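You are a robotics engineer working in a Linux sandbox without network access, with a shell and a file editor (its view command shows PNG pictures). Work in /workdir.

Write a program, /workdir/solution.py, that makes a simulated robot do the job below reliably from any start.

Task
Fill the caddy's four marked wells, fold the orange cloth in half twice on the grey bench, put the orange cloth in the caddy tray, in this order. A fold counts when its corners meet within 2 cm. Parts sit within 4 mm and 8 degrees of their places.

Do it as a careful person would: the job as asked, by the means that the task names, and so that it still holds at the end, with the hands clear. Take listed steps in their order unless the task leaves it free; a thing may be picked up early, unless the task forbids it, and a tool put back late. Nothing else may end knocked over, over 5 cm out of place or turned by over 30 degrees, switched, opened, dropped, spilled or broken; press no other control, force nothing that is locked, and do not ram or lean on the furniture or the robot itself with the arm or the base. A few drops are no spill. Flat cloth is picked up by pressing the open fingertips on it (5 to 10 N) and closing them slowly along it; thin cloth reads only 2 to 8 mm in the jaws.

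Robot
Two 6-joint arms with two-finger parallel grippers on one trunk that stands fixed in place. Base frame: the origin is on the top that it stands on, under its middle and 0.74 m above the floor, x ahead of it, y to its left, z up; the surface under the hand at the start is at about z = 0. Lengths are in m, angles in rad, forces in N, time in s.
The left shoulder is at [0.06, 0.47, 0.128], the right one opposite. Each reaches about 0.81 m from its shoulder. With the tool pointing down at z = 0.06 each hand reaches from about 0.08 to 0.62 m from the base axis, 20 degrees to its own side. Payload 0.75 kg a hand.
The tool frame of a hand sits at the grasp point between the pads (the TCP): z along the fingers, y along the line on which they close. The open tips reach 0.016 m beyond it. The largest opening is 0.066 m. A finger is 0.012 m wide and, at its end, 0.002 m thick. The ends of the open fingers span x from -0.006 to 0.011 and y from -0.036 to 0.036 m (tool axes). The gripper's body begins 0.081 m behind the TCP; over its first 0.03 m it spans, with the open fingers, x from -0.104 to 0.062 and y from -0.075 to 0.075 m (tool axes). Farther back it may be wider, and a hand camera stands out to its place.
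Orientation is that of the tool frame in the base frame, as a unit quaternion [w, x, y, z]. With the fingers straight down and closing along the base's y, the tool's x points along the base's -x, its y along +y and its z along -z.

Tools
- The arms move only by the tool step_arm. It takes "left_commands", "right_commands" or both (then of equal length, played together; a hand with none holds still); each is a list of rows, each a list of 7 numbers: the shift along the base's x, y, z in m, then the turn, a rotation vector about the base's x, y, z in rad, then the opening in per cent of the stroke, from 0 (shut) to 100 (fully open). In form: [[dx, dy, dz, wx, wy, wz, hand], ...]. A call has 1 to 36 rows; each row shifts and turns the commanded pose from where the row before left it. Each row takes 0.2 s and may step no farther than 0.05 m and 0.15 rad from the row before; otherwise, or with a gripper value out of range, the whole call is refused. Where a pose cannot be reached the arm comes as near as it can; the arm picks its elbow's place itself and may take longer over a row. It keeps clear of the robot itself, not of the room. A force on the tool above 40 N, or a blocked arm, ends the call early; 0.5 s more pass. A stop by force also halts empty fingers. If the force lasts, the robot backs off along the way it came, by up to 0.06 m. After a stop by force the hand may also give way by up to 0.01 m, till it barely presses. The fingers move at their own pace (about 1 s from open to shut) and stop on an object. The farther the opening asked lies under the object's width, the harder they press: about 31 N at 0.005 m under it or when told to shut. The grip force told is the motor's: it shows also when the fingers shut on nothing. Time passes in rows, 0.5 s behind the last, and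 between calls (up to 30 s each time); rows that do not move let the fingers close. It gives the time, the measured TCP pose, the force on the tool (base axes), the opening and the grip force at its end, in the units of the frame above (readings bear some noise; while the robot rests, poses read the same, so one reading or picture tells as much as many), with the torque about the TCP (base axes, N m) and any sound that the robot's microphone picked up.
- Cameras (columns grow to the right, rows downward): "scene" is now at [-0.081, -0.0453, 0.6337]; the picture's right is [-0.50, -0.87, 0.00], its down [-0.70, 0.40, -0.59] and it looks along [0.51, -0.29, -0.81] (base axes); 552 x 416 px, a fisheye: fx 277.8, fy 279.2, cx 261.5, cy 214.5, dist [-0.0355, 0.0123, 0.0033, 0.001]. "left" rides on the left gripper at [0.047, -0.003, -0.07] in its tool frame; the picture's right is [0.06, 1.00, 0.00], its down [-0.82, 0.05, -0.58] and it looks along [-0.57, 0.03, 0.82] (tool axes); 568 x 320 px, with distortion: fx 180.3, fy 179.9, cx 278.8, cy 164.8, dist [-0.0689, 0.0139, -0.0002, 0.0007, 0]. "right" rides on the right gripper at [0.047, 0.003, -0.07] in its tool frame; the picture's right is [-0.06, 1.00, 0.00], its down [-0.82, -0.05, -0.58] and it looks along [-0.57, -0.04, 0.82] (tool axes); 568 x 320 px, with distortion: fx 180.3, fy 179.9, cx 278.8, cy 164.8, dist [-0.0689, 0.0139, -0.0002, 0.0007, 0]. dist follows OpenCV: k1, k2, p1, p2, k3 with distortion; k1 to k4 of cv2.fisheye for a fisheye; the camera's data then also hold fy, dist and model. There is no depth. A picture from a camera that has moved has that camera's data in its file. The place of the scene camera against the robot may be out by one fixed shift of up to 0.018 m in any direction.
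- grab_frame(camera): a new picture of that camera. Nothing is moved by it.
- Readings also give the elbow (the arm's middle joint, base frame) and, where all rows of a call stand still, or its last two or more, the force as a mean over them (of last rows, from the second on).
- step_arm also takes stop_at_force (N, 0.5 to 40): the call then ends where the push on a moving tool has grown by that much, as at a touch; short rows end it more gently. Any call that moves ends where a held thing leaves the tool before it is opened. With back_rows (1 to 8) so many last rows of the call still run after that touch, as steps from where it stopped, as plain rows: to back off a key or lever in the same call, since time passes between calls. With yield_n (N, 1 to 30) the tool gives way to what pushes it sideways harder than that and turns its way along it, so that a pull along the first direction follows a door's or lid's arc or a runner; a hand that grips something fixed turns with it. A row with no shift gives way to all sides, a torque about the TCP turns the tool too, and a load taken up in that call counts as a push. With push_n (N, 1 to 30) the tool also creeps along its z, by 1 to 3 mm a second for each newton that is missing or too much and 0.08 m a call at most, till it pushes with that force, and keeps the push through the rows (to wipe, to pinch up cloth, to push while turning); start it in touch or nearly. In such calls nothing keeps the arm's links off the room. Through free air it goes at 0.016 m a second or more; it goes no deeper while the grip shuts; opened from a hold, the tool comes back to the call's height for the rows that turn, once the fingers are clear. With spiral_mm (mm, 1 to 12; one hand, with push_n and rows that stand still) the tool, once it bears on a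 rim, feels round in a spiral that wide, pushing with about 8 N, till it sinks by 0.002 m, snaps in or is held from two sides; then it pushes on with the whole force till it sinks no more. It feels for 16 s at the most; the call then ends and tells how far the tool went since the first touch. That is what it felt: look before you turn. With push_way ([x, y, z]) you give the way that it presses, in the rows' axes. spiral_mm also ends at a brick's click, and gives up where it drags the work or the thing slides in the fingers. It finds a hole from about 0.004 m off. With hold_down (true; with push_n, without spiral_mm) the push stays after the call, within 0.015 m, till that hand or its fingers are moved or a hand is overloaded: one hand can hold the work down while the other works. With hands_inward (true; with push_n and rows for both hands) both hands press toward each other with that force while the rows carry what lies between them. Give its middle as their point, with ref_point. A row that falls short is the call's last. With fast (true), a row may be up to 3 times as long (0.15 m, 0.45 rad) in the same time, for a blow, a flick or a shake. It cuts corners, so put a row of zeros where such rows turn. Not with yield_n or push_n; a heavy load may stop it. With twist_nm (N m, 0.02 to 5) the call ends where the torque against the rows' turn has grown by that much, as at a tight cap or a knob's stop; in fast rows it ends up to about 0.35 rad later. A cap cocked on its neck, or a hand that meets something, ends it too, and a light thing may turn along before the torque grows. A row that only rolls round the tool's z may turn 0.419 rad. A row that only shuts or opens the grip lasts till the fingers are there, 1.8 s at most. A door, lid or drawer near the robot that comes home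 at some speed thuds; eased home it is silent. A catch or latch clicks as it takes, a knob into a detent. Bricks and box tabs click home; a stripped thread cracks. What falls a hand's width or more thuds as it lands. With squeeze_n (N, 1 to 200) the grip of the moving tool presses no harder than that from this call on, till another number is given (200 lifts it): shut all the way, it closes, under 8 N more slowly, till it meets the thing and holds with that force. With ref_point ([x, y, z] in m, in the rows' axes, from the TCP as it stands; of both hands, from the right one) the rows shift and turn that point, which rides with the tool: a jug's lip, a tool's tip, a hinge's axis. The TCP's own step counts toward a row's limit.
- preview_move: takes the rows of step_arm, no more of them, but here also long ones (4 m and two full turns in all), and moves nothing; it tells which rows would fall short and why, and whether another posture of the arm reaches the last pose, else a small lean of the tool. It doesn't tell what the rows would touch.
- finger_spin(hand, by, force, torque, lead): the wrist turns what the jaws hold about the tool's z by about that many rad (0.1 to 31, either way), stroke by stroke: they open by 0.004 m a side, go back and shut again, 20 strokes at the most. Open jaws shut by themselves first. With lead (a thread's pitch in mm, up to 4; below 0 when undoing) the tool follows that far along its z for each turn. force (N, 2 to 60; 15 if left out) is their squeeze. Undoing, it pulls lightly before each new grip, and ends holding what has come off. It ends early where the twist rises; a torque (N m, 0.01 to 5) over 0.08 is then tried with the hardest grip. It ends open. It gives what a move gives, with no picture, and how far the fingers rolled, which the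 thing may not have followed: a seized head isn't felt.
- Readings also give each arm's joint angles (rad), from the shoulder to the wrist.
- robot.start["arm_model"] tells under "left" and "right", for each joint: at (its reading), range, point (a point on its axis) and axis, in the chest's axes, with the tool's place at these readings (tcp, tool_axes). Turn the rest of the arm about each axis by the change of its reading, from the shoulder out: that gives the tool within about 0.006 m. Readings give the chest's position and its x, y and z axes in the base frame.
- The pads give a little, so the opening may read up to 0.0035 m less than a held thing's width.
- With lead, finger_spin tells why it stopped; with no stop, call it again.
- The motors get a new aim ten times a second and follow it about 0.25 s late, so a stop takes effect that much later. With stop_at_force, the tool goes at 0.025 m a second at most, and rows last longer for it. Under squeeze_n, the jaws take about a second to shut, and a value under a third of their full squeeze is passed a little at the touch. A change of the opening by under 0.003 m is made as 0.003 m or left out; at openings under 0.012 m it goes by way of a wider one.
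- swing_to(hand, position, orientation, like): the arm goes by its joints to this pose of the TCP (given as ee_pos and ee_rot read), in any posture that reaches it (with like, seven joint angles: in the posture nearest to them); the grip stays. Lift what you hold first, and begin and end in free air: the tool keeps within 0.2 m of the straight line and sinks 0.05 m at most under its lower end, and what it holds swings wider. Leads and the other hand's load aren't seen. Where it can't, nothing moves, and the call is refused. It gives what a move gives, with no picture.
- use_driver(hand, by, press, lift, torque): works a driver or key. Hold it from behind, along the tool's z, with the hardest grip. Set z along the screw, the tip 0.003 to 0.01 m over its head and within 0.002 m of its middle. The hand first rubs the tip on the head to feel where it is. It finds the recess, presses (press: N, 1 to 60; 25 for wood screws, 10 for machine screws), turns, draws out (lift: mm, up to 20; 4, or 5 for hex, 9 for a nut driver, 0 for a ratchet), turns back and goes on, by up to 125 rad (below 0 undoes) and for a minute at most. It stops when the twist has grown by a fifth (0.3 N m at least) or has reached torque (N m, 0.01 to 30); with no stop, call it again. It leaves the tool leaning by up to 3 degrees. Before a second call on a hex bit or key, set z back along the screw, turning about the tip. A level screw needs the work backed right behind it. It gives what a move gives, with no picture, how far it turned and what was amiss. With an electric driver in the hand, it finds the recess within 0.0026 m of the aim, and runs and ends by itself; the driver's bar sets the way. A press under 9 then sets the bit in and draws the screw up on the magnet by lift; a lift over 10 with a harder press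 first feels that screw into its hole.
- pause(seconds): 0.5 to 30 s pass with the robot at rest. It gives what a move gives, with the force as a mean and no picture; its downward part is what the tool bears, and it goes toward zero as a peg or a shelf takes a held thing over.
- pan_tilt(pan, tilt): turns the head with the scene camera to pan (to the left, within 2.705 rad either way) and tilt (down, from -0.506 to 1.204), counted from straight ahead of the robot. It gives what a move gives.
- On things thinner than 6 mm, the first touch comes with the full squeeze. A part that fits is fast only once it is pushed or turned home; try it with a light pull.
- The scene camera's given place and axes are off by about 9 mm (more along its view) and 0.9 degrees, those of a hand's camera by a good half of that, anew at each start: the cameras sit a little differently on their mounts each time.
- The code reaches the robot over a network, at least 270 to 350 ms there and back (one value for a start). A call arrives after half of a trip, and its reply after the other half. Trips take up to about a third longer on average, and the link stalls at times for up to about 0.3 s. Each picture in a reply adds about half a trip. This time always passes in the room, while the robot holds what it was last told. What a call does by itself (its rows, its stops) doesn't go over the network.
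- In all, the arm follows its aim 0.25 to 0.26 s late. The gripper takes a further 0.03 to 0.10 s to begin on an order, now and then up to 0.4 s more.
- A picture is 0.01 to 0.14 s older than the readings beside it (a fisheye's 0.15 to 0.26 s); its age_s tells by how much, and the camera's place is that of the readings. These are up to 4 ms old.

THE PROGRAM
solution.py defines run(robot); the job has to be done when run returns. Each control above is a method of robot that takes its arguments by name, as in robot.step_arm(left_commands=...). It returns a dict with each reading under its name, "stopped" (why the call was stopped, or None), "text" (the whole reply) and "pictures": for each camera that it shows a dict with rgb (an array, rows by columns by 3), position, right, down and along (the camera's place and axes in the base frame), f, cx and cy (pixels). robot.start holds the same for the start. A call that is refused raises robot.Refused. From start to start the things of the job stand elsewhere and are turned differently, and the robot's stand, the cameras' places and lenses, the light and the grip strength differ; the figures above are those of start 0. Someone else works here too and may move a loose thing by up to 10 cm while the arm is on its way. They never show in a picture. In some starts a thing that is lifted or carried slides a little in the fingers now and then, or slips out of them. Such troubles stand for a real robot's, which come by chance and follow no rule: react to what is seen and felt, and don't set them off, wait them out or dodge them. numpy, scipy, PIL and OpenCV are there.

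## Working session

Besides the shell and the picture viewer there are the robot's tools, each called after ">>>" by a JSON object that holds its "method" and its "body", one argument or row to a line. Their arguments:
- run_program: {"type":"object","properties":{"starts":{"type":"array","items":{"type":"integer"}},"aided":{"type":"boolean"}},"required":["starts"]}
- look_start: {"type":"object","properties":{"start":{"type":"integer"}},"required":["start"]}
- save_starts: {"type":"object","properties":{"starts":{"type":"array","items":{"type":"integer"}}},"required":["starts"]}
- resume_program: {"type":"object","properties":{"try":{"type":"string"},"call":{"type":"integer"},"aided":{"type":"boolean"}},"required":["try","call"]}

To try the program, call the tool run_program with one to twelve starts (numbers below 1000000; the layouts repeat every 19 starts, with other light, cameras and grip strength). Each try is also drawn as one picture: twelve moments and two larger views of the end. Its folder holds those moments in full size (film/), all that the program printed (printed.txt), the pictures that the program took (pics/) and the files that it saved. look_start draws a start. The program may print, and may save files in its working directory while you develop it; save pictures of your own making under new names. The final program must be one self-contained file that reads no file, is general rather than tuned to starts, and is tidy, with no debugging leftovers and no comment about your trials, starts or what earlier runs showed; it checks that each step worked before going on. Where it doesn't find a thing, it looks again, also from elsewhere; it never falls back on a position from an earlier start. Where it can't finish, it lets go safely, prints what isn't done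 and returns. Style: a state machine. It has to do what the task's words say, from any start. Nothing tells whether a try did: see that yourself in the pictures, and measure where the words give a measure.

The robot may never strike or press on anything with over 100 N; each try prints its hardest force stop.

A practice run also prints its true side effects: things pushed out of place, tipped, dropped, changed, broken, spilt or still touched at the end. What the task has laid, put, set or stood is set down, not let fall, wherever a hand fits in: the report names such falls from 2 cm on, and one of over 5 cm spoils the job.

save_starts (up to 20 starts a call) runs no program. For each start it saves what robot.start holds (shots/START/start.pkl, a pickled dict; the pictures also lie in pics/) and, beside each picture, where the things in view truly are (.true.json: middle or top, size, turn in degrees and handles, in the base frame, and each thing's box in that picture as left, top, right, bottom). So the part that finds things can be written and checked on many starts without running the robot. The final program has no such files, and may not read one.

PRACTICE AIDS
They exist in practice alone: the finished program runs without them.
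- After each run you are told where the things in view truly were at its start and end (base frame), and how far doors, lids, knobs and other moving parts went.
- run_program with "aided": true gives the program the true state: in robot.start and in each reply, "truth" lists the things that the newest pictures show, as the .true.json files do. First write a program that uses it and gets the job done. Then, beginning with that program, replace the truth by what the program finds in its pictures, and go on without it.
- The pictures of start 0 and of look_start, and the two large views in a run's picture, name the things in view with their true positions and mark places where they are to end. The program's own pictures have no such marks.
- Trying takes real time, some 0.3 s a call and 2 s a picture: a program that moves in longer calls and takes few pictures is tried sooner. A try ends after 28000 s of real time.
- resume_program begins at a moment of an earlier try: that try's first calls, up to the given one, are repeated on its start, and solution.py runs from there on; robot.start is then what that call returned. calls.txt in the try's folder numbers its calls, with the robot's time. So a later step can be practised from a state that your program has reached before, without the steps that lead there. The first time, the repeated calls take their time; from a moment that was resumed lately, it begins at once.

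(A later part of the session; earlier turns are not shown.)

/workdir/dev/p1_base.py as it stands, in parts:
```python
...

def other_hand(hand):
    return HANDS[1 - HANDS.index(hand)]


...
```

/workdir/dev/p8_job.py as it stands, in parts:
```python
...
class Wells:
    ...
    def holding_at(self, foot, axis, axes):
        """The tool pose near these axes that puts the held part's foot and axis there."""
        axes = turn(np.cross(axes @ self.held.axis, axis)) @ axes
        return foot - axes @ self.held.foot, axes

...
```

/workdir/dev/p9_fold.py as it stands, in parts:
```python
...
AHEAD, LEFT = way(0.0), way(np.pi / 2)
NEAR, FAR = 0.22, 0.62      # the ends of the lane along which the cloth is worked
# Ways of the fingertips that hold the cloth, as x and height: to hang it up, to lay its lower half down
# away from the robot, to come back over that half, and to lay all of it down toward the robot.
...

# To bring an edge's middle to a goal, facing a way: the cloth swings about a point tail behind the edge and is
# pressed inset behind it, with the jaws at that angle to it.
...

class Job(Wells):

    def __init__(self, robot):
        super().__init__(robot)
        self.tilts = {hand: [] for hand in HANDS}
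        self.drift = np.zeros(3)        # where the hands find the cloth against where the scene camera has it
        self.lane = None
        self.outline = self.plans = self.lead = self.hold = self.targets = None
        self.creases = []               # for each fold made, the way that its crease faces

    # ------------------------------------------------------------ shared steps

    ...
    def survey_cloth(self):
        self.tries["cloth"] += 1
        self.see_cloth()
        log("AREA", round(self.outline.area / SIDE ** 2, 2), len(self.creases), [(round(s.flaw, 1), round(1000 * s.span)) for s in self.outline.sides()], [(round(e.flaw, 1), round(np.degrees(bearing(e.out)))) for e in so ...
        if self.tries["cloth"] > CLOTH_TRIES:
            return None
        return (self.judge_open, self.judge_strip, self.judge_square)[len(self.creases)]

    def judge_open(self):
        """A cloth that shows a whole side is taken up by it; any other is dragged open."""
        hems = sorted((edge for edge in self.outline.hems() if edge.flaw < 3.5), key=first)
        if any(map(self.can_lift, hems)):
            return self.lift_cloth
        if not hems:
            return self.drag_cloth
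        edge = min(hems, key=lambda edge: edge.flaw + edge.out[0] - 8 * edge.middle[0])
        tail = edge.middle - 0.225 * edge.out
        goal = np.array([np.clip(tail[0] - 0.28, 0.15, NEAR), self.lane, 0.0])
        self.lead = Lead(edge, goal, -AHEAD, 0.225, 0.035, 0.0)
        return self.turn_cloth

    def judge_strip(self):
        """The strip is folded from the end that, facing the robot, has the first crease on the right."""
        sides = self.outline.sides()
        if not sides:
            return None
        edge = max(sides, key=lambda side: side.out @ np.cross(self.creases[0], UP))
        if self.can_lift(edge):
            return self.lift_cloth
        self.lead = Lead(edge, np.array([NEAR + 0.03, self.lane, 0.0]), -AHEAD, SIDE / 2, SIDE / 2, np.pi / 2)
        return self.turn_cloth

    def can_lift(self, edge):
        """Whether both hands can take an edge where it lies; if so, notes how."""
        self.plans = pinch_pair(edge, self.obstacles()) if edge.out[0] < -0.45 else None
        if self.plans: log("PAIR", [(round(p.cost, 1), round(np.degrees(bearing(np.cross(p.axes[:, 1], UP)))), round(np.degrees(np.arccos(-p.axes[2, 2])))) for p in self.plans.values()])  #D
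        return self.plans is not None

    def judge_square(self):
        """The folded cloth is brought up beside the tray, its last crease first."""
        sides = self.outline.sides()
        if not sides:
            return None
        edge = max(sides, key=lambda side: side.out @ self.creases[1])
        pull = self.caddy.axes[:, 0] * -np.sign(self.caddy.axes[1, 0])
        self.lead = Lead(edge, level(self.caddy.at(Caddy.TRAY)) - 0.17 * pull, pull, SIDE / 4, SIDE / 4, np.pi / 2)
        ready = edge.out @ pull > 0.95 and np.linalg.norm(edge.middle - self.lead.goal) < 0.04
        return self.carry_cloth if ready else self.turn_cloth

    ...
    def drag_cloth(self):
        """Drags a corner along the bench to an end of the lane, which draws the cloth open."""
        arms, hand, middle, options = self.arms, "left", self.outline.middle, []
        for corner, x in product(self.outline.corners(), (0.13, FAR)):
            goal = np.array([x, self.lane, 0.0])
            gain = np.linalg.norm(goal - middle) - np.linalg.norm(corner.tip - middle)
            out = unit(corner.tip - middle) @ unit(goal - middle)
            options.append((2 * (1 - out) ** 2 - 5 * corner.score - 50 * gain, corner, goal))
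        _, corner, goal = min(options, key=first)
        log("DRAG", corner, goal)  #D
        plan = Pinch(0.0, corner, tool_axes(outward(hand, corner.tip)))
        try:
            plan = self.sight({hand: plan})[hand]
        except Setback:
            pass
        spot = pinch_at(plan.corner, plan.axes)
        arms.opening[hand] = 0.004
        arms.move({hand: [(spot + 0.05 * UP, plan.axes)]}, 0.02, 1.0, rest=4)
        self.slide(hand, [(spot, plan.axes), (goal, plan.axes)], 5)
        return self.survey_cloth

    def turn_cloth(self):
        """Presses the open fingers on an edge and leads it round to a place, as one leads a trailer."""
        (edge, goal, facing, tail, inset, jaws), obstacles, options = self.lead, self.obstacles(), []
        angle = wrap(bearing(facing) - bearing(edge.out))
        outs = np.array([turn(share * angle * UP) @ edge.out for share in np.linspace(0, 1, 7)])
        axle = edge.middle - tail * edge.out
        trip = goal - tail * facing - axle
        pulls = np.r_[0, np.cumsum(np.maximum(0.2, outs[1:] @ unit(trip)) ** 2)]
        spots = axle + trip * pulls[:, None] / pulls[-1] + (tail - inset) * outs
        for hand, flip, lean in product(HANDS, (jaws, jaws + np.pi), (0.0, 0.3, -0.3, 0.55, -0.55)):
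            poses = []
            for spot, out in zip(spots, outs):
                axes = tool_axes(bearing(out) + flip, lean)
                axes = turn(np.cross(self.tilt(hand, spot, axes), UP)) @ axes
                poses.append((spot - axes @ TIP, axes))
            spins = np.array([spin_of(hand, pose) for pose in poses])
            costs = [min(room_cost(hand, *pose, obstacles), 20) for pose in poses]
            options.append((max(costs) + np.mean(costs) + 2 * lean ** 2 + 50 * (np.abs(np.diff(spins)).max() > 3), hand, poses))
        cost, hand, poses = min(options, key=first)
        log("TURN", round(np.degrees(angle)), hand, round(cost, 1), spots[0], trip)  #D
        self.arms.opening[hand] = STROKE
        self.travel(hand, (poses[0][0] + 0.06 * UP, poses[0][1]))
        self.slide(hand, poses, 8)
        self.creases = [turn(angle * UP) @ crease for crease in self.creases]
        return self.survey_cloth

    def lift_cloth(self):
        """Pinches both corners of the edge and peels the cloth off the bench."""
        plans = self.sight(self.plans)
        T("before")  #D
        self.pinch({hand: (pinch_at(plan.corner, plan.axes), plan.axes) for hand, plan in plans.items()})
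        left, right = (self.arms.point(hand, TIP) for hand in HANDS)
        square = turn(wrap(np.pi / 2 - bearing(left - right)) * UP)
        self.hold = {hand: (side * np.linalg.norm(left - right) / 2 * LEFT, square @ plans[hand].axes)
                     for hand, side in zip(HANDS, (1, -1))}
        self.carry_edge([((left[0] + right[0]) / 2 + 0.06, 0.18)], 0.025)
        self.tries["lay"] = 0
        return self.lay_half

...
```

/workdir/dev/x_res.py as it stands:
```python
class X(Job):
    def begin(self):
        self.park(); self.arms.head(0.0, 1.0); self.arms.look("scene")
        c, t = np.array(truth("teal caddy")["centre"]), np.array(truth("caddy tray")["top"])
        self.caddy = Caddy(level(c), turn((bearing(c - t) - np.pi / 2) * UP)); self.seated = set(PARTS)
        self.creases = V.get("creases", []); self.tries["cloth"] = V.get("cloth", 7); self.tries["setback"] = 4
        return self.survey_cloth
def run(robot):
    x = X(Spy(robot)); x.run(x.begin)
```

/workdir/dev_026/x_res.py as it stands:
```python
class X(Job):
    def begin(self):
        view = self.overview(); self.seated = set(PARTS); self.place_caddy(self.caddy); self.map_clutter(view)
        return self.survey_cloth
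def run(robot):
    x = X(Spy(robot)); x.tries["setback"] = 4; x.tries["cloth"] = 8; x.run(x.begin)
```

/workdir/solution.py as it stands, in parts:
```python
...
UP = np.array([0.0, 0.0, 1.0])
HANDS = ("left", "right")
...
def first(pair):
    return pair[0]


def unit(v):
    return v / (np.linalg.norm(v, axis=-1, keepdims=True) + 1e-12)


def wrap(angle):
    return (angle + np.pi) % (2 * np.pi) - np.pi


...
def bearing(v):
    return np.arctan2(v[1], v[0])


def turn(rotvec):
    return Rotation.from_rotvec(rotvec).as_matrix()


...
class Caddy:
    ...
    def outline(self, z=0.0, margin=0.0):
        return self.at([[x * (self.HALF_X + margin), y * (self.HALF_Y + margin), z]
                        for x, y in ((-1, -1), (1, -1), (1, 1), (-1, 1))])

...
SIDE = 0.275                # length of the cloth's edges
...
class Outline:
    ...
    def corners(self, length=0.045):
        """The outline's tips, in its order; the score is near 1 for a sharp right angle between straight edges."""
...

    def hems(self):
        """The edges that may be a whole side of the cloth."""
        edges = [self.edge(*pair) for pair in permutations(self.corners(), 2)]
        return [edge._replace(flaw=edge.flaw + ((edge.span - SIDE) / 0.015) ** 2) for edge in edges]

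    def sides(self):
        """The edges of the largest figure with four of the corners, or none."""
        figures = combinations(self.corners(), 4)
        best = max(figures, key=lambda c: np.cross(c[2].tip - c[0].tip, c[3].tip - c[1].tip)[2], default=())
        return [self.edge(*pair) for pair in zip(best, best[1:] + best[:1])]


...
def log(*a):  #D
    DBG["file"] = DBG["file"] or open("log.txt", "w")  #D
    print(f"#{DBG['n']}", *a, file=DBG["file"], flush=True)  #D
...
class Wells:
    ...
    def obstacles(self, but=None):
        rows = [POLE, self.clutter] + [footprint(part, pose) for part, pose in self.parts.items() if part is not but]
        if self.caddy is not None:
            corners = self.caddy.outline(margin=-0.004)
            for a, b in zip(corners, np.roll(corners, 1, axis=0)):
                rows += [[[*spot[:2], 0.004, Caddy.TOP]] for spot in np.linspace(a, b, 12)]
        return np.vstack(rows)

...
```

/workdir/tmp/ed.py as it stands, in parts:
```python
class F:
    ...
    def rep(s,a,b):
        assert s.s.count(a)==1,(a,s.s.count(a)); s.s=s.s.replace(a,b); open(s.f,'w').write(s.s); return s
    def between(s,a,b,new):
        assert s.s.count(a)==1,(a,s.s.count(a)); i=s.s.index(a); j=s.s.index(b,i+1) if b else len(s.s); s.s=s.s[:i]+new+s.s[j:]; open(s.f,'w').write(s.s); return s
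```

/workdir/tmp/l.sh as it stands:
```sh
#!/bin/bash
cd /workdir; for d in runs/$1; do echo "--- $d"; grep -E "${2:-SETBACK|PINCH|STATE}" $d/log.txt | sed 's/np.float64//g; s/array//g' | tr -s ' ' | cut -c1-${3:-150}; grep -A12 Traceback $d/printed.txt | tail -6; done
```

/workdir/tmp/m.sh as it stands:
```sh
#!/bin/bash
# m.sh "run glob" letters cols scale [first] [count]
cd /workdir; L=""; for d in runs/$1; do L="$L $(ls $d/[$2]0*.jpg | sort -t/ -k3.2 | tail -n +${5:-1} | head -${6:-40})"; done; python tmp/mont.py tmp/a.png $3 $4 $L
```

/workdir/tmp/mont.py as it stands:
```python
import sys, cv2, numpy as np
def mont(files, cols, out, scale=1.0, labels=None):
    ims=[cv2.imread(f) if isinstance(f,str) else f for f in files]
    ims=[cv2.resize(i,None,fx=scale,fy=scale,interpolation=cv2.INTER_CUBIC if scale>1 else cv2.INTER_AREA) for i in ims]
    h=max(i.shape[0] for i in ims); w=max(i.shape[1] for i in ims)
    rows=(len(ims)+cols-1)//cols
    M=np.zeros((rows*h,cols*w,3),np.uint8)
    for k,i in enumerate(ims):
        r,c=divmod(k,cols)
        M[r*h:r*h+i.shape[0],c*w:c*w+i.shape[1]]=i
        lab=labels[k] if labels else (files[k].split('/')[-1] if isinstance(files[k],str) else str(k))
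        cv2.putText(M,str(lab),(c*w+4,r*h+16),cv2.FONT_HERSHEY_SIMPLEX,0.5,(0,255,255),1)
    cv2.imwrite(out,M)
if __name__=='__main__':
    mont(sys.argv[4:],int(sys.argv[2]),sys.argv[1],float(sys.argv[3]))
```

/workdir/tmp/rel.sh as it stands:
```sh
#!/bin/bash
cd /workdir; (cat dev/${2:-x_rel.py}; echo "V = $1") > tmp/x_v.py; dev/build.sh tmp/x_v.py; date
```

View /workdir/tmp/a.png

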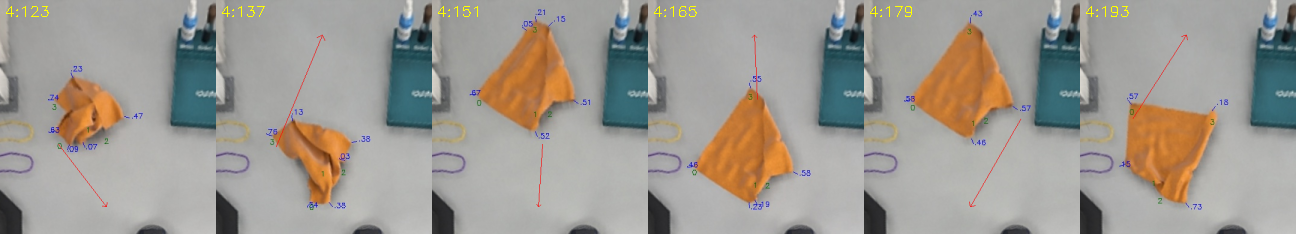

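```bash
cd /workdir; cat > tmp/e.py <<'EOF'
exec(open('/workdir/tmp/ed.py').read())
f=F('p9')
f.rep('''NEAR, FAR = 0.22, 0.62      # the ends of the lane along which the cloth is worked
''','''NEAR, FAR = 0.15, 0.62      # the ends of the lane along which the cloth is worked
''')
f.between('''# To bring an edge's middle''','''class Job(Wells)''','''Lead = namedtuple("Lead", "edge goal facing depth")     # to bring the edge of a folded cloth to a goal, facing a way


''')
f.rep('''        self.creases = []               # for each fold made, the way that its crease faces
''','''        self.creases = []               # for each fold made, the way that its crease faces
        self.drags = []                 # from where to where corners have been dragged
''')
f.between('''        hems = sorted((edge for edge in self.outline.hems()''','''    def judge_strip''','''        return self.lift_cloth if any(map(self.can_lift, self.outline.hems())) else self.drag_cloth

''')
f.rep('''np.array([NEAR + 0.03, self.lane, 0.0]), -AHEAD, SIDE / 2, SIDE / 2, np.pi / 2)''','''np.array([0.25, self.lane, 0.0]), -AHEAD, SIDE)''')
f.rep('''pull, SIDE / 4, SIDE / 4, np.pi / 2)''','''pull, SIDE / 2)''')
f.rep('''if edge.out[0] < -0.45 else None''','''if edge.out[0] < -0.1 else None''')
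f.between('''        for corner, x in product(self.outline.corners(), (0.13, FAR)):''','''        log("DRAG"''','''        ends = [corner.tip for hem in self.outline.hems() for corner in (hem.left, hem.right)]
        for corner, far in product(self.outline.corners(), (False, True)):
            goal = np.array([FAR, self.lane, 0.0] if far else [NEAR, min(self.lane, 0.06), 0.0])
            gain = np.linalg.norm(goal - middle) - np.linalg.norm(corner.tip - middle)
            out = unit(corner.tip - middle) @ unit(goal - middle)
            useful = not self.drags if far else any(np.allclose(corner.tip, end) for end in ends)
            repeats = sum(np.linalg.norm(np.r_[corner.tip, goal] - drag) < 0.05 for drag in self.drags)
            cost = 2 * (1 - out) ** 2 - 5 * corner.score - 50 * min(gain, 0.15) - 4 * useful + 4 * repeats
            options.append((cost, corner, goal))
        _, corner, goal = min(options, key=first)
        self.drags.append(np.r_[corner.tip, goal])
''')
f.between('''        """Presses the open fingers on an edge and leads''','''            poses = []''','''        """Presses the open fingers on the middle of the folded cloth, and slides and turns it as a whole."""
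        (edge, goal, facing, depth), obstacles, options = self.lead, self.obstacles(), []
        angle = wrap(bearing(facing) - bearing(edge.out))
        outs = [turn(share * angle * UP) @ edge.out for share in np.linspace(0, 1, 7)]
        spots = np.linspace(edge.middle - depth / 2 * edge.out, goal - depth / 2 * facing, 7)
        for hand, flip, lean in product(HANDS, (np.pi / 2, -np.pi / 2), (0.0, 0.3, -0.3, 0.55, -0.55)):
''')
f.rep('''spots[0], trip)''','''spots[0], spots[-1])''')
f.rep('''sorted(self.outline.hems(), key=first)[:2]''','''self.outline.hems(9)[:2]''')
f.rep('''        self.hold = {hand: (side * np.linalg.norm(left - right) / 2 * LEFT, square @ plans[hand].axes)
                     for hand, side in zip(HANDS, (1, -1))}
''','''        span = np.linalg.norm(left - right) if self.creases else max(np.linalg.norm(left - right), SIDE - 0.033)
        self.hold = {hand: (side * span / 2 * LEFT, square @ plans[hand].axes) for hand, side in zip(HANDS, (1, -1))}
''')
g=F('p5')
g.between('''    def hems(self):''','''    def sides(self)''','''    def hems(self, limit=3.5):
        """The edges that seem to be a whole side of the cloth, best first. Ripples shorten an opened cloth's sides."""
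        edges = [self.edge(*pair) for pair in permutations(self.corners(), 2)]
        slack = 0.03 if self.area > 0.75 * SIDE ** 2 else 0.018
        edges = [edge._replace(flaw=edge.flaw + max((edge.span - SIDE) / 0.015, (SIDE - edge.span) / slack) ** 2)
                 for edge in edges]
        return sorted((edge for edge in edges if edge.flaw < limit), key=first)

''')
EOF
python tmp/e.py; tmp/rel.sh "dict()" x_res.py; python -c "import ast;ast.parse(open('solution.py').read())"; sed -n '/def turn_cloth/,/return self.survey_cloth/p' dev/p9_fold.py
```

```text
1792 solution.py
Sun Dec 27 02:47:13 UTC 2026
    def turn_cloth(self):
        """Presses the open fingers on the middle of the folded cloth, and slides and turns it as a whole."""
        (edge, goal, facing, depth), obstacles, options = self.lead, self.obstacles(), []
        angle = wrap(bearing(facing) - bearing(edge.out))
        outs = [turn(share * angle * UP) @ edge.out for share in np.linspace(0, 1, 7)]
        spots = np.linspace(edge.middle - depth / 2 * edge.out, goal - depth / 2 * facing, 7)
        for hand, flip, lean in product(HANDS, (np.pi / 2, -np.pi / 2), (0.0, 0.3, -0.3, 0.55, -0.55)):
            poses = []
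            for spot, out in zip(spots, outs):
                axes = tool_axes(bearing(out) + flip, lean)
                axes = turn(np.cross(self.tilt(hand, spot, axes), UP)) @ axes
                poses.append((spot - axes @ TIP, axes))
            spins = np.array([spin_of(hand, pose) for pose in poses])
            costs = [min(room_cost(hand, *pose, obstacles), 20) for pose in poses]
            options.append((max(costs) + np.mean(costs) + 2 * lean ** 2 + 50 * (np.abs(np.diff(spins)).max() > 3), hand, poses))
        cost, hand, poses = min(options, key=first)
        log("TURN", round(np.degrees(angle)), hand, round(cost, 1), spots[0], spots[-1])  #D
        self.arms.opening[hand] = STROKE
        self.travel(hand, (poses[0][0] + 0.06 * UP, poses[0][1]))
        self.slide(hand, poses, 8)
        self.creases = [turn(angle * UP) @ crease for crease in self.creases]
        return self.survey_cloth
```

>>> {"method": "resume_program", "body": {
  "try": "021_start5",
  "call": 276,
  "aided": true
}}

```text
start 5: the program crashed; ended at 635 s after 24 calls; force stops 0; side effects: none; picture: runs/029_start5/film.png
truly, at the start (base frame, m): teal caddy middle [0.449, -0.206, 0.014], turned -92.0 degrees; small spray bottle middle [0.387, -0.007, 0.05], turned 25.0 degrees; lens brush middle [0.494, -0.052, 0.048], turned 148.0 degrees; swab tube middle [0.448, 0.084, 0.04], turned 126.0 degrees; air duster can middle [0.182, -0.18, 0.05], turned -43.0 degrees; orange cloth middle [0.29, 0.153, 0.018], its own corners [[0.251, 0.25, 0.025], [0.272, 0.165, 0.001], [0.245, 0.1, 0.018], [0.325, 0.253, 0.001]], 28% lying open; grey bench top [0.341, -0.025, 0.0], turned -90.0 degrees; caddy tray top [0.422, -0.205, 0.004], turned -92.0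 degrees; white panel meter middle [0.326, -0.36, 0.021], turned -90.0 degrees; black panel meter middle [0.246, -0.36, 0.021], turned -90.0 degrees; grey panel meter middle [0.406, -0.36, 0.021], turned -90.0 degrees; black pointer knob middle [0.298, -0.438, 0.01], turned -90.0 degrees; red mushroom head middle [0.364, -0.438, 0.013], turned -90.0 degrees; blue pointer knob middle [0.237, -0.438, 0.01], turned -90.0 degrees; yellow patch lead middle [0.325, 0.434, 0.003]; purple patch lead middle [0.237, 0.434, 0.003]
truly, at the end (base frame, m): teal caddy middle [0.448, -0.206, 0.014], turned -93.0 degrees; small spray bottle middle [0.55, -0.136, 0.054], turned -8.0 degrees; lens brush middle [0.547, -0.185, 0.052], turned 167.0 degrees; swab tube middle [0.546, -0.233, 0.044], turned 102.0 degrees; air duster can middle [0.543, -0.283, 0.054], turned -56.0 degrees; orange cloth middle [0.307, 0.114, 0.005], its own corners [[0.342, 0.268, 0.005], [0.251, 0.238, 0.002], [0.232, -0.025, 0.005], [0.4, 0.013, 0.021]], 50% lying open; grey bench top [0.341, -0.025, 0.0], turned -90.0 degrees; caddy tray top [0.42, -0.205, 0.004], turned -93.0 degrees; blue pointer knob middle [0.237, -0.438, 0.01], turned -90.0 degrees; black pointer knob middle [0.298, -0.438, 0.01], turned -90.0 degrees; purple network plug middle [0.217, 0.57, 0.007], turned 0.0 degrees; purple patch lead middle [0.237, 0.434, 0.003]; purple network plug middle [0.259, 0.57, 0.007], turned 0.0 degrees; black panel meter middle [0.246, -0.36, 0.021], turned -90.0 degrees; yellow network plug middle [0.305, 0.57, 0.007], turned 0.0 degrees; red mushroom head middle [0.364, -0.438, 0.013], turned -90.0 degrees
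solution.py:1603: RuntimeWarning: invalid value encountered in arccos
  if self.plans: log("PAIR", [(round(p.cost, 1), round(np.degrees(bearing(np.cross(p.axes[:, 1], UP)))), round(np.degrees(np.arccos(-p.axes[2, 2])))) for p in self.plans.values()])  #D
Traceback (most recent call last):
  File "solution.py", line 1790, in run
    x = X(Spy(robot)); x.run(x.begin)
                       ~~~~~^^^^^^^^^
  File "solution.py", line 1771, in run
    state = state()
  File "solution.py", line 1587, in judge_open
    return self.lift_cloth if any(map(self.can_lift, self.outline.hems())) else self.drag_cloth
                              ~~~^^^^^^^^^^^^^^^^^^^^^^^^^^^^^^^^^^^^^^^^^
  File "solution.py", line 1603, in can_lift
    if self.plans: log("PAIR", [(round(p.cost, 1), round(np.degrees(bearing(np.cross(p.axes[:, 1], UP)))), round(np.degrees(np.arccos(-p.axes[2, 2])))) for p in self.plans.values()])  #D
                                                                                                           ~~~~~^^^^^^^^^^^^^^^^^^^^^^^^^^^^^^^^^^^^^^
ValueError: cannot convert float NaN to integer
```

```bash
cd /workdir; grep -n "arccos" dev/p[1-9]*.py | cut -c1-220
```

```text
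dev/p1_base.py:78:    fore = slope + np.arccos((FOREARM ** 2 + reach ** 2 - UPPER_ARM ** 2) / (2 * FOREARM * reach))
dev/p1_base.py:80:    roll, pitch, spin = np.arctan2(m[1, 2], m[0, 2]), np.arccos(m[2, 2]), np.arctan2(m[2, 1], -m[2, 0])
dev/p2_vision.py:96:                out = way(bearing(eye) + side * np.arccos(cosine))
dev/p5_cloth.py:61:            tip, angle = crossing(a, along_a, b, along_b), np.arccos(np.clip(along_a @ along_b, -1, 1))
dev/p5_cloth.py:75:        slants = np.arccos(np.clip([along @ left.inward, -along @ right.inward], -1, 1))
dev/p8_job.py:294:        lean = np.arccos(-self.holding_at(goal.foot, UP, axes)[1][2, 2])
dev/p8_job.py:310:        axes = turn(max(np.arccos(-axes[2, 2]) - 0.22, 0.0) * axes[:, 1]) @ axes
dev/p9_fold.py:161:        if self.plans: log("PAIR", [(round(p.cost, 1), round(np.degrees(bearing(np.cross(p.axes[:, 1], UP)))), round(np.degrees(np.arccos(-p.axes[2, 2])))) for p in self.plans.values()])  #D
```

```bash
cd /workdir; sed -n 90,97p dev/p2_vision.py; cat > tmp/e.py <<'EOF'
exec(open('/workdir/tmp/ed.py').read())
F('p1').rep('''def other_hand(hand):''','''def lean_of(axes):
    return np.arccos(min(-axes[2, 2], 1.0))


def other_hand(hand):''').rep("np.arccos(m[2, 2]),","lean_of(-m),")
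F('p8').rep("np.arccos(-self.holding_at(goal.foot, UP, axes)[1][2, 2])","lean_of(self.holding_at(goal.foot, UP, axes)[1])").rep("np.arccos(-axes[2, 2])","lean_of(axes)")
F('p9').rep("np.arccos(-p.axes[2, 2])","lean_of(p.axes)")
EOF
python tmp/e.py; tmp/rel.sh "dict()" x_res.py
```

```text
            tangents.append(np.cross(UP, around))
            away.append(around)
        for z0, z1, r0, r1 in zip(self.z, self.z[1:], self.r, self.r[1:]):
            cosine = (r0 + (r1 - r0) / (z1 - z0) * (eye[2] - z0)) / np.hypot(eye[0], eye[1])
            along = np.arange(0.002, z1 - z0 - 0.001, 0.002)[:, None]
            for side in (-1, 1) if abs(cosine) < 1 else ():
                out = way(bearing(eye) + side * np.arccos(cosine))
                tangent = UP + out * (r1 - r0) / (z1 - z0)
1796 solution.py
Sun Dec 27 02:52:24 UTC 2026
```

>>> {"method": "resume_program", "body": {
  "try": "021_start5",
  "call": 276,
  "aided": true
}}

```text
start 5: the program ran to its end; ended at 957 s after 168 calls; force stops 0; side effects: none; picture: runs/030_start5/film.png
truly, at the start (base frame, m): teal caddy middle [0.449, -0.206, 0.014], turned -92.0 degrees; small spray bottle middle [0.387, -0.007, 0.05], turned 25.0 degrees; lens brush middle [0.494, -0.052, 0.048], turned 148.0 degrees; swab tube middle [0.448, 0.084, 0.04], turned 126.0 degrees; air duster can middle [0.182, -0.18, 0.05], turned -43.0 degrees; orange cloth middle [0.29, 0.153, 0.018], its own corners [[0.251, 0.25, 0.025], [0.272, 0.165, 0.001], [0.245, 0.1, 0.018], [0.325, 0.253, 0.001]], 28% lying open; grey bench top [0.341, -0.025, 0.0], turned -90.0 degrees; caddy tray top [0.422, -0.205, 0.004], turned -92.0 degrees; white panel meter middle [0.326, -0.36, 0.021], turned -90.0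 degrees; black panel meter middle [0.246, -0.36, 0.021], turned -90.0 degrees; grey panel meter middle [0.406, -0.36, 0.021], turned -90.0 degrees; black pointer knob middle [0.298, -0.438, 0.01], turned -90.0 degrees; red mushroom head middle [0.364, -0.438, 0.013], turned -90.0 degrees; blue pointer knob middle [0.237, -0.438, 0.01], turned -90.0 degrees; yellow patch lead middle [0.325, 0.434, 0.003]; purple patch lead middle [0.237, 0.434, 0.003]
truly, at the end (base frame, m): teal caddy middle [0.448, -0.206, 0.014], turned -93.0 degrees; small spray bottle middle [0.55, -0.136, 0.054], turned -8.0 degrees; lens brush middle [0.547, -0.185, 0.052], turned 167.0 degrees; swab tube middle [0.546, -0.233, 0.044], turned 102.0 degrees; air duster can middle [0.543, -0.283, 0.054], turned -56.0 degrees; orange cloth middle [0.324, 0.096, 0.008], its own corners [[0.188, 0.171, 0.002], [0.273, 0.056, 0.001], [0.455, 0.14, 0.011], [0.443, 0.175, 0.011]], 49% lying open; grey bench top [0.341, -0.025, 0.0], turned -90.0 degrees; caddy tray top [0.42, -0.205, 0.004], turned -93.0 degrees; blue pointer knob middle [0.237, -0.438, 0.01], turned -90.0 degrees; purple network plug middle [0.217, 0.57, 0.007], turned 0.0 degrees; purple patch lead middle [0.237, 0.434, 0.003]; purple network plug middle [0.259, 0.57, 0.007], turned 0.0 degrees; black pointer knob middle [0.298, -0.438, 0.01], turned -90.0 degrees; black panel meter middle [0.246, -0.36, 0.021], turned -90.0 degrees; yellow network plug middle [0.305, 0.57, 0.007], turned 0.0 degrees; red mushroom head middle [0.364, -0.438, 0.013], turned -90.0 degrees
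```

```bash
cd /workdir; tmp/l.sh '030_start5' "SETBACK|PINCH| T |LOWER|TURN|CARRY|PAIR|AREA|corner|STOP|DRAG" 200; tmp/m.sh '030_start5' sh 7 0.55
```

```text
--- runs/030_start5
#7 AREA 0.99 0 [((0.6), 271), ((0.6), 275), ((0.6), 267), ((0.6), 273)] [((0.6), -123), ((0.6), -33)]
#7 T survey 0.97 0.021 [250 349 10] [105 118 4] [329 -31 8] [465 196 21] meet []
#7 PAIR [((0.8), 15, 0), ((0.2), 103, 9)]
#12 corner left 0.87 0.72 [0.105 0.1176 0. ] off [ -7. -14. 0.] vis -2.8 used -2.7 true (1, ([0, 0, 4]))
#13 corner right 0.88 0.87 [ 0.328 -0.0317 0. ] off [-12. -13. 0.] vis 3.0 used 2.9 true (2, ([1, 1, 8]))
#13 T before 0.97 0.021 [250 349 10] [105 118 4] [329 -31 8] [465 196 21] meet []
#18 STOP stopped in row 7 (left hand): the held thing left the tool; the commanded pose is now the measured one
#20 PINCH left 0.0009 33.8 (1, ([3, 2, 0]))
#20 PINCH right 0.0023 3.6 (2, ([ 1, -8, 3]))
#21 STOP stopped in row 10 (left hand): the held thing left the tool; the commanded pose is now the measured one
#21 SETBACK stopped in row 10 (left hand): the held thing left the tool; the commanded pose is now the measured one
#26 AREA 0.64 0 [((5.8), 213), ((0.9), 275), ((3.2), 110), ((8.7), 320)] [((0.9), 34)]
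#26 T survey 0.64 0.027 [302 250 7] [339 127 13] [ 285 -122 11] [439 22 20] meet []
#26 DRAG Corner(score=(0.5807790706824544), tip=([0.4538, 0.0225, 0. ]), inward=([-0.9651, 0.262 , -0. ])) [0.62 0.105 0. ]
#30 corner left 0.29 0.34 [0.4488 0.0144 0. ] off [-5. -8. 0.] vis -3.8 used 0.8 true (3, ([-10, 8, 20]))
#40 AREA 0.69 0 [((2.7), 258), ((0.4), 278), ((3.5), 104), ((4.4), 305)] [((0.5), 59), ((3.6), -35)]
#40 T survey 0.7 0.02 [406 263 9] [493 156 15] [ 487 -107 3] [627 116 20] meet []
#40 DRAG Corner(score=(0.7193341118636088), tip=([0.4074, 0.2603, 0. ]), inward=([ 0.226 , -0.9741, 0. ])) [0.15 0.06 0. ]
#44 corner left 0.76 0.66 [0.4072 0.2639 0. ] off [-0. 4. 0.] vis 0.7 used 0.7 true (0, ([-1, -1, 9]))
#54 AREA 0.69 0 [] [((2.5), 114), ((5.5), 27)]
#54 T survey 0.69 0.02 [122 89 7] [250 102 16] [477 -35 7] [351 194 20] meet []
#54 PAIR [((0.6), -123, 0), ((1.6), -26, 9)]
#59 corner left 0.19 0.2 [0.3607 0.1954 0. ] off [-4. -3. 0.] vis 0.4 used 2.7 true (3, ([-10, -1, 20]))
#60 corner right 0.83 0.78 [0.1247 0.0847 0. ] off [ 6. -2. 0.] vis -2.6 used -2.6 true (0, ([-3, 4, 7]))
#60 T before 0.69 0.02 [122 89 7] [250 102 16] [477 -35 7] [351 194 20] meet []
#67 PINCH left 0.0029 10.4 (3, ([ 4, 18, 11]))
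#67 PINCH right 0.002 13.9 (0, ([-8, 11, 4]))
#69 T hang 0.14 0.306 [179 -13 297] [206 -19 58] [197 244 61] [176 229 306] meet []
#70 T short 0.47 0.069 [333 -18 63] [320 -32 12] [294 234 7] [334 233 65] meet [54]
#72 LOWER 274 [((0.26), (2, ([10, -2, 7]))), ((0.46), (1, ([ 8, 5, 12])))]
#74 T hang 0.14 0.315 [180 -16 306] [203 -31 67] [159 221 57] [180 231 302] meet []
#75 T short 0.46 0.076 [336 -18 69] [329 -39 13] [294 226 7] [335 234 64] meet [60]
#77 LOWER 272 [((0.26), (2, ([10, 0, 7]))), ((0.48), (1, ([ 9, 4, 13])))]
#79 T hang 0.13 0.315 [184 -14 306] [204 -27 67] [156 222 58] [179 233 303] meet []
#80 T short 0.47 0.073 [338 -18 66] [326 -39 13] [292 225 7] [334 234 62] meet [58, 69]
#82 LOWER 272 [((0.25), (2, ([10, -1, 7]))), ((0.49), (1, ([ 9, 5, 13])))]
#90 AREA 0.97 0 [((2.5), 274), ((1.7), 267), ((1.9), 252), ((1.6), 265)] [((1.8), -177), ((1.8), 8)]
#90 T survey 0.95 0.018 [192 -29 10] [459 -8 1] [434 264 4] [175 235 10] meet []
#90 PAIR [((0.0), -52, 0), ((0.1), 47, 0)]
#95 corner left 0.52 0.47 [0.1812 0.238 0. ] off [-1. -4. 0.] vis 1.3 used 0.9 true (3, ([-6, -3, 10]))
#96 corner right 0.42 0.47 [ 0.1962 -0.0289 0. ] off [-1. -7. 0.] vis 3.4 used 3.3 true (0, ([-4, 0, 10]))
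#96 T before 0.95 0.018 [192 -29 10] [459 -8 1] [434 264 4] [175 235 10] meet []
#100 STOP stopped in row 7 (left hand): the held thing left the tool; the commanded pose is now the measured one
#102 PINCH left 0.0014 32.6 (3, ([-2, -2, 2]))
#102 PINCH right 0.002 33.2 (0, ([-10, -5, 0]))
#104 T hang 0.14 0.315 [176 -24 297] [204 -32 72] [206 233 64] [188 221 293] meet []
#105 T short 0.46 0.071 [337 -36 44] [338 -39 13] [316 229 7] [348 227 53] meet [31, 56]
#107 LOWER 269 [((0.62), (2, ([3, 0, 7]))), ((0.39), (1, ([ 9, 1, 13])))]
#110 T down 0.45 0.037 [327 -38 12] [337 -40 11] [316 229 7] [323 220 16] meet [10, 14]
#116 T FOLD1 0.46 0.029 [321 -40 1] [334 -43 6] [316 229 4] [311 218 9] meet [13, 14]
#119 AREA 0.46 1 [((0.5), 284), ((1.1), 119), ((1.1), 269), ((0.5), 127)] [((0.9), 3), ((1.1), -178)]
#119 T survey 0.46 0.029 [321 -40 1] [334 -43 6] [316 229 4] [311 218 9] meet [13, 14]
#119 TURN -92 left 0.3 [0.3901 0.0949 0. ] [0.3875 0.095 0. ]
#128 AREA 0.45 1 [((1.2), 275), ((2.0), 113), ((1.0), 274), ((0.5), 128)] [((1.0), 118), ((1.2), -59)]
#128 T survey 0.46 0.029 [244 80 1] [249 69 5] [488 204 3] [477 204 9] meet [12, 12]
#128 PAIR [((1.3), -18, 34), ((0.1), 79, 9)]
#133 corner left 0.58 0.42 [0.2478 0.0751 0. ] off [-1. 2. 0.] vis -3.0 used -2.3 true (0, ([-4, 5, 1]))
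#134 corner right 0.86 0.91 [ 0.3138 -0.038 0. ] off [-2. -1. 0.] vis 3.2 used 3.4 true (1, ([-65, 107, 5]))
#134 T before 0.46 0.029 [244 80 1] [249 69 5] [488 204 3] [477 204 9] meet [12, 12]
#138 STOP stopped in row 4 (left hand): the held thing left the tool; the commanded pose is now the measured one
#140 PINCH left 0.0029 12.0 (0, ([-16, 11, -7]))
#140 PINCH right 0.0029 33.3 (1, ([-67, 72, -18]))
#142 T hang 0.1 0.314 [179 164 291] [202 31 224] [203 128 40] [205 160 70] meet [43]
#143 T short 0.28 0.086 [344 171 60] [353 51 4] [292 103 5] [327 167 1] meet [61]
#145 LOWER 160 [((0.38), (3, ([6, 0, 1]))), ((0.45), (1, ([20, 43, 4])))]
#147 T hang 0.1 0.318 [180 168 286] [185 38 230] [203 128 50] [210 142 63] meet [20]
#148 T short 0.28 0.081 [343 172 55] [359 43 4] [294 95 8] [323 155 1] meet [60, 67]
#150 LOWER 159 [((0.46), (3, ([6, 1, 1]))), ((0.62), (1, ([19, 46, 4])))]
#152 T hang 0.1 0.316 [180 167 284] [188 37 226] [203 129 48] [209 143 62] meet [20]
#153 T short 0.27 0.084 [344 172 56] [350 53 5] [299 98 8] [328 158 1] meet [58, 67, 68]
#155 LOWER 158 [((0.44), (3, ([6, 1, 1]))), ((0.66), (1, ([ 7, 53, 4])))]
#157 T hang 0.11 0.32 [180 168 285] [184 40 231] [205 127 51] [216 139 63] meet [20]
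#158 T short 0.27 0.082 [343 169 55] [351 50 4] [293 100 11] [318 157 1] meet [60, 63]
#160 LOWER 157 [((0.46), (3, ([6, 1, 1]))), ((0.75), (1, ([17, 49, 4])))]
#168 AREA 0.49 1 [((2.4), 140), ((2.9), 246), ((3.4), 118), ((1.8), 282)] [((2.0), -91), ((5.5), 94)]
#168 T survey 0.49 0.026 [188 171 2] [273 56 1] [455 140 11] [443 175 11] meet [36]
```

View /workdir/tmp/a.png

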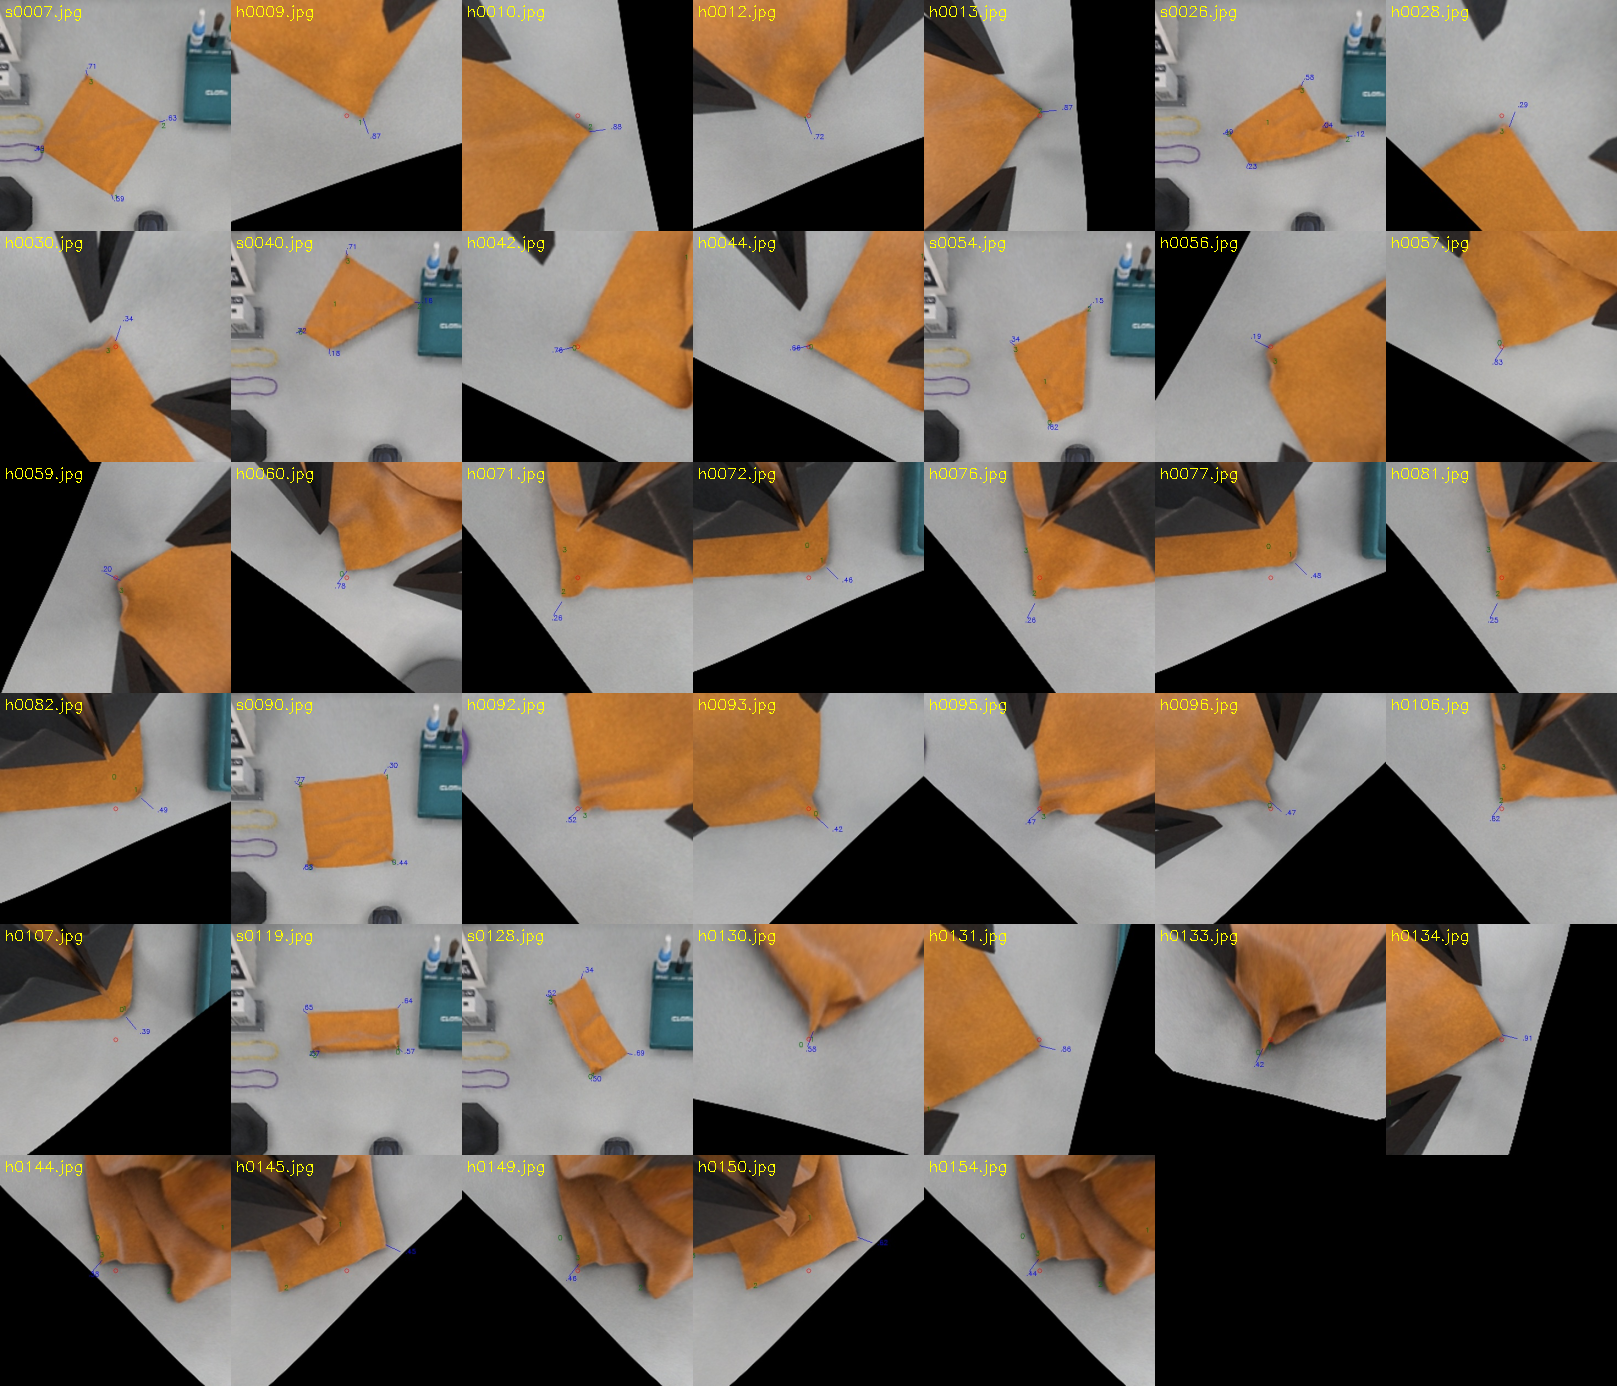

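```bash
cd /workdir; ls runs/030_start5 runs/030_start5/pics | head -120 | tr '\n' ' '; sed -n '/#128 PAIR/,/#143 T/p' runs/030_start5/log.txt | cut -c1-220
```

```text
runs/030_start5: calls.txt data.pkl film film.png h0009.jpg h0010.jpg h0012.jpg h0013.jpg h0028.jpg h0030.jpg h0042.jpg h0044.jpg h0056.jpg h0057.jpg h0059.jpg h0060.jpg h0071.jpg h0072.jpg h0076.jpg h0077.jpg h0081.jpg h0082.jpg h0092.jpg h0093.jpg h0095.jpg h0096.jpg h0106.jpg h0107.jpg h0130.jpg h0131.jpg h0133.jpg h0134.jpg h0144.jpg h0145.jpg h0149.jpg h0150.jpg h0154.jpg h0155.jpg h0159.jpg h0160.jpg log.txt pics printed.txt s0007.jpg s0026.jpg s0040.jpg s0054.jpg s0090.jpg s0119.jpg s0128.jpg s0168.jpg solution.py w0111.jpg w0112.jpg w0115.jpg w0116.jpg  runs/030_start5/pics: 323_scene.json 323_scene.png 325_left.json 325_left.png 326_right.json 326_right.png 328_scene.json 328_scene.png 330_scene.json 330_scene.png 332_left.json 332_left.png 333_right.json 333_right.png 335_left.json 335_left.png 336_right.json 336_right.png 350_scene.json 350_scene.png 352_left.json 352_left.png 354_left.json 354_left.png 364_scene.json 364_scene.png 366_left.json 366_left.png 368_left.json 368_left.png 378_scene.json 378_scene.png 380_left.json 380_left.png 381_right.json 381_right.png 383_left.json 383_left.png 384_right.json 384_right.png 396_left.json 396_left.png 397_right.json 397_right.png 401_left.json 401_left.png 402_right.json 402_right.png 406_left.json 406_left.png 407_right.json 407_right.png 416_scene.json 416_scene.png 418_left.json 418_left.png 419_right.json 419_right.png 421_left.json 421_left.png 422_right.json #128 PAIR [(np.float64(1.3), -18, 34), (np.float64(0.1), 79, 9)]
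#128 == STATE lift_cloth 852.8 None
#129    move left [0.1945 0.0899 0.1149] lag [-0.8  6.4  2. ] [ 1.6 -0.5  0.5] F [-0.3, 6.9, 0.4] 0.0655 0.0
#129    move right [ 0.3163 -0.0336  0.1163] lag [-1.1 -2.2  6.6] [ 0.8  0.2 -0.4] F [-6.6, -9.7, -2.2] 0.0658 0.0
#130 TRUTH 0.46 [0.244 0.08  0.001 0.249 0.069 0.005 0.488 0.204 0.003 0.477 0.204 0.009]
#131 TRUTH 0.46 [0.244 0.08  0.001 0.249 0.069 0.005 0.488 0.204 0.003 0.477 0.204 0.009]
#132    move left [0.2665 0.0622 0.0399] lag [-3.5 -0.7 -3.1] [-0.2 -0.1  0.3] F [-3.7, 7.3, 2.4] 0.0655 0.1
#132    move right [ 0.3147 -0.0195  0.0413] lag [2.  1.3 2.7] [ 0.7  0.1 -0.5] F [0.3, -1.0, 3.7] 0.0658 0.0
#133 TRUTH 0.46 [0.244 0.08  0.001 0.249 0.069 0.005 0.488 0.204 0.003 0.477 0.204 0.009]
#133 corner left 0.58 0.42 [0.2478 0.0751 0.    ] off [-1.  2.  0.] vis -3.0 used -2.3 true (0, array([-4,  5,  1]))
#134 TRUTH 0.46 [0.244 0.08  0.001 0.249 0.069 0.005 0.488 0.204 0.003 0.477 0.204 0.009]
#134 corner right 0.86 0.91 [ 0.3138 -0.038   0.    ] off [-2. -1.  0.] vis 3.2 used 3.4 true (1, array([-65, 107,   5]))
#134 T before 0.46 0.029 [244  80   1] [249  69   5] [488 204   3] [477 204   9] meet [12, 12]
#135    move left [0.2571 0.0673 0.0219] lag [ 1.3 -3.7  3. ] [-0.4 -0.1 -0.3] F [0.6, -2.1, 2.4] 0.0655 0.1
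#135    move right [ 0.3221 -0.0207  0.0232] lag [-4.5 -0.4 -1.6] [-0.7 -0.2  0.8] F [-7.3, -11.3, 4.7] 0.0626 0.1
#135    settle [array([-1.3,  3.7, -3. ]), array([4.5, 0.4, 1.6])]
#136    move left [0.2557 0.071  0.0189] lag [ 1.4 -5.1  2.8] [-0.3 -0.2 -0.6] F [-0.7, -4.8, 4.6] 0.0655 0.1
#136    move right [ 0.3266 -0.0203  0.0249] lag [-5.1  0.3 -3. ] [-0.8  0.1  1. ] F [-6.0, -10.2, 2.0] 0.0629 0.0
#136    settle [array([-0. ,  1.4,  0.2]), array([ 0.6, -0.7,  1.3])]
#137    grip left 0.0635 2.6 [0.2571 0.0667 0.0215] [-5.3, 1.4, 13.5]
#137    grip right 0.0621 0.1 [ 0.3223 -0.0192  0.0218] [-2.9, -4.3, 14.7]
#137 touch left [-3.9 -0.8 -5.3]
#137 touch right [-2.3  0.4 -5.3]
#138 STOP stopped in row 4 (left hand): the held thing left the tool; the commanded pose is now the measured one
#139    grip left 0.0029 11.6 [0.2614 0.0687 0.0205] [-1.5, 4.5, 8.6]
#139    grip right 0.0043 3.8 [ 0.3306 -0.0197  0.0214] [0.0, -0.9, 11.1]
#140    move left [0.2614 0.0687 0.0525] lag [-1.2  5.4 -7.7] [ 0.9  0.5 -0.2] F [1.4, -2.9, -6.5] 0.0029 12.0
#140    move right [ 0.3306 -0.0197  0.0534] lag [ -6.2  -0.8 -12.2] [-0.4  0.5  0.6] F [0.8, 2.6, -5.1] 0.0029 33.3
#140 PINCH left 0.0029 12.0 (0, array([-16,  11,  -7]))
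#140 PINCH right 0.0029 33.3 (1, array([-67,  72, -18]))
#141    move left [0.351  0.1599 0.1949] lag [-1.4 -1.3 -5.7] [ 0.2  1.6 -0.3] F [0.6, -1.9, -4.4] 0.0029 12.2
#141    move right [0.3559 0.0452 0.1962] lag [4.9 4.  5.1] [-0.2 -1.   0.1] F [-8.9, -14.5, -5.5] 0.0026 32.6
#141 == STATE lay_half 883.4 None
#142    move left [0.1862 0.1599 0.3049] lag [ 2.4 -4.6  6.7] [-0.2  0.3  0. ] F [2.3, -6.2, 5.3] 0.0029 12.2
#142    move right [0.1911 0.0452 0.3062] lag [2.4 1.6 4.9] [-0.1 -0.9 -0.2] F [-3.2, -14.5, -9.8] 0.0026 33.5
#142 T hang 0.1 0.314 [179 164 291] [202  31 224] [203 128  40] [205 160  70] meet [43]
#143    move left [0.3462 0.1599 0.0699] lag [ 1.7 -0.2  8.4] [-0.9 -0.2 -0.2] F [1.1, -0.9, 4.6] 0.0029 12.2
#143    move right [0.3511 0.0452 0.0712] lag [-1.5 -0.3  5.4] [ 0.4 -0.5  0.2] F [0.7, 2.9, 3.7] 0.0026 33.0
#143 T short 0.28 0.086 [344 171  60] [353  51   4] [292 103   5] [327 167   1] meet [61]
```

```bash
cd /workdir; R=runs/030_start5; ls $R/pics/*.png | tail -22 | tr '\n' ' '; L=($(ls $R/pics/*_left.png)); echo ${#L[@]}; python tmp/mont.py tmp/a.png 2 1.4 $R/w0111.jpg $R/w0112.jpg $R/w0115.jpg $R/w0116.jpg ${L[-6]} ${L[-5]} ${L[-4]} $(ls $R/pics/*_right.png | tail -4 | head -1)
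```

```text
runs/030_start5/pics/422_right.png runs/030_start5/pics/432_left.png runs/030_start5/pics/433_right.png runs/030_start5/pics/437_left.png runs/030_start5/pics/438_right.png runs/030_start5/pics/442_left.png runs/030_start5/pics/443_right.png runs/030_start5/pics/446_scene.png runs/030_start5/pics/455_scene.png runs/030_start5/pics/457_left.png runs/030_start5/pics/458_right.png runs/030_start5/pics/460_left.png runs/030_start5/pics/461_right.png runs/030_start5/pics/471_left.png runs/030_start5/pics/472_right.png runs/030_start5/pics/477_left.png runs/030_start5/pics/478_right.png runs/030_start5/pics/482_left.png runs/030_start5/pics/483_right.png runs/030_start5/pics/487_left.png runs/030_start5/pics/488_right.png runs/030_start5/pics/497_scene.png 23
```

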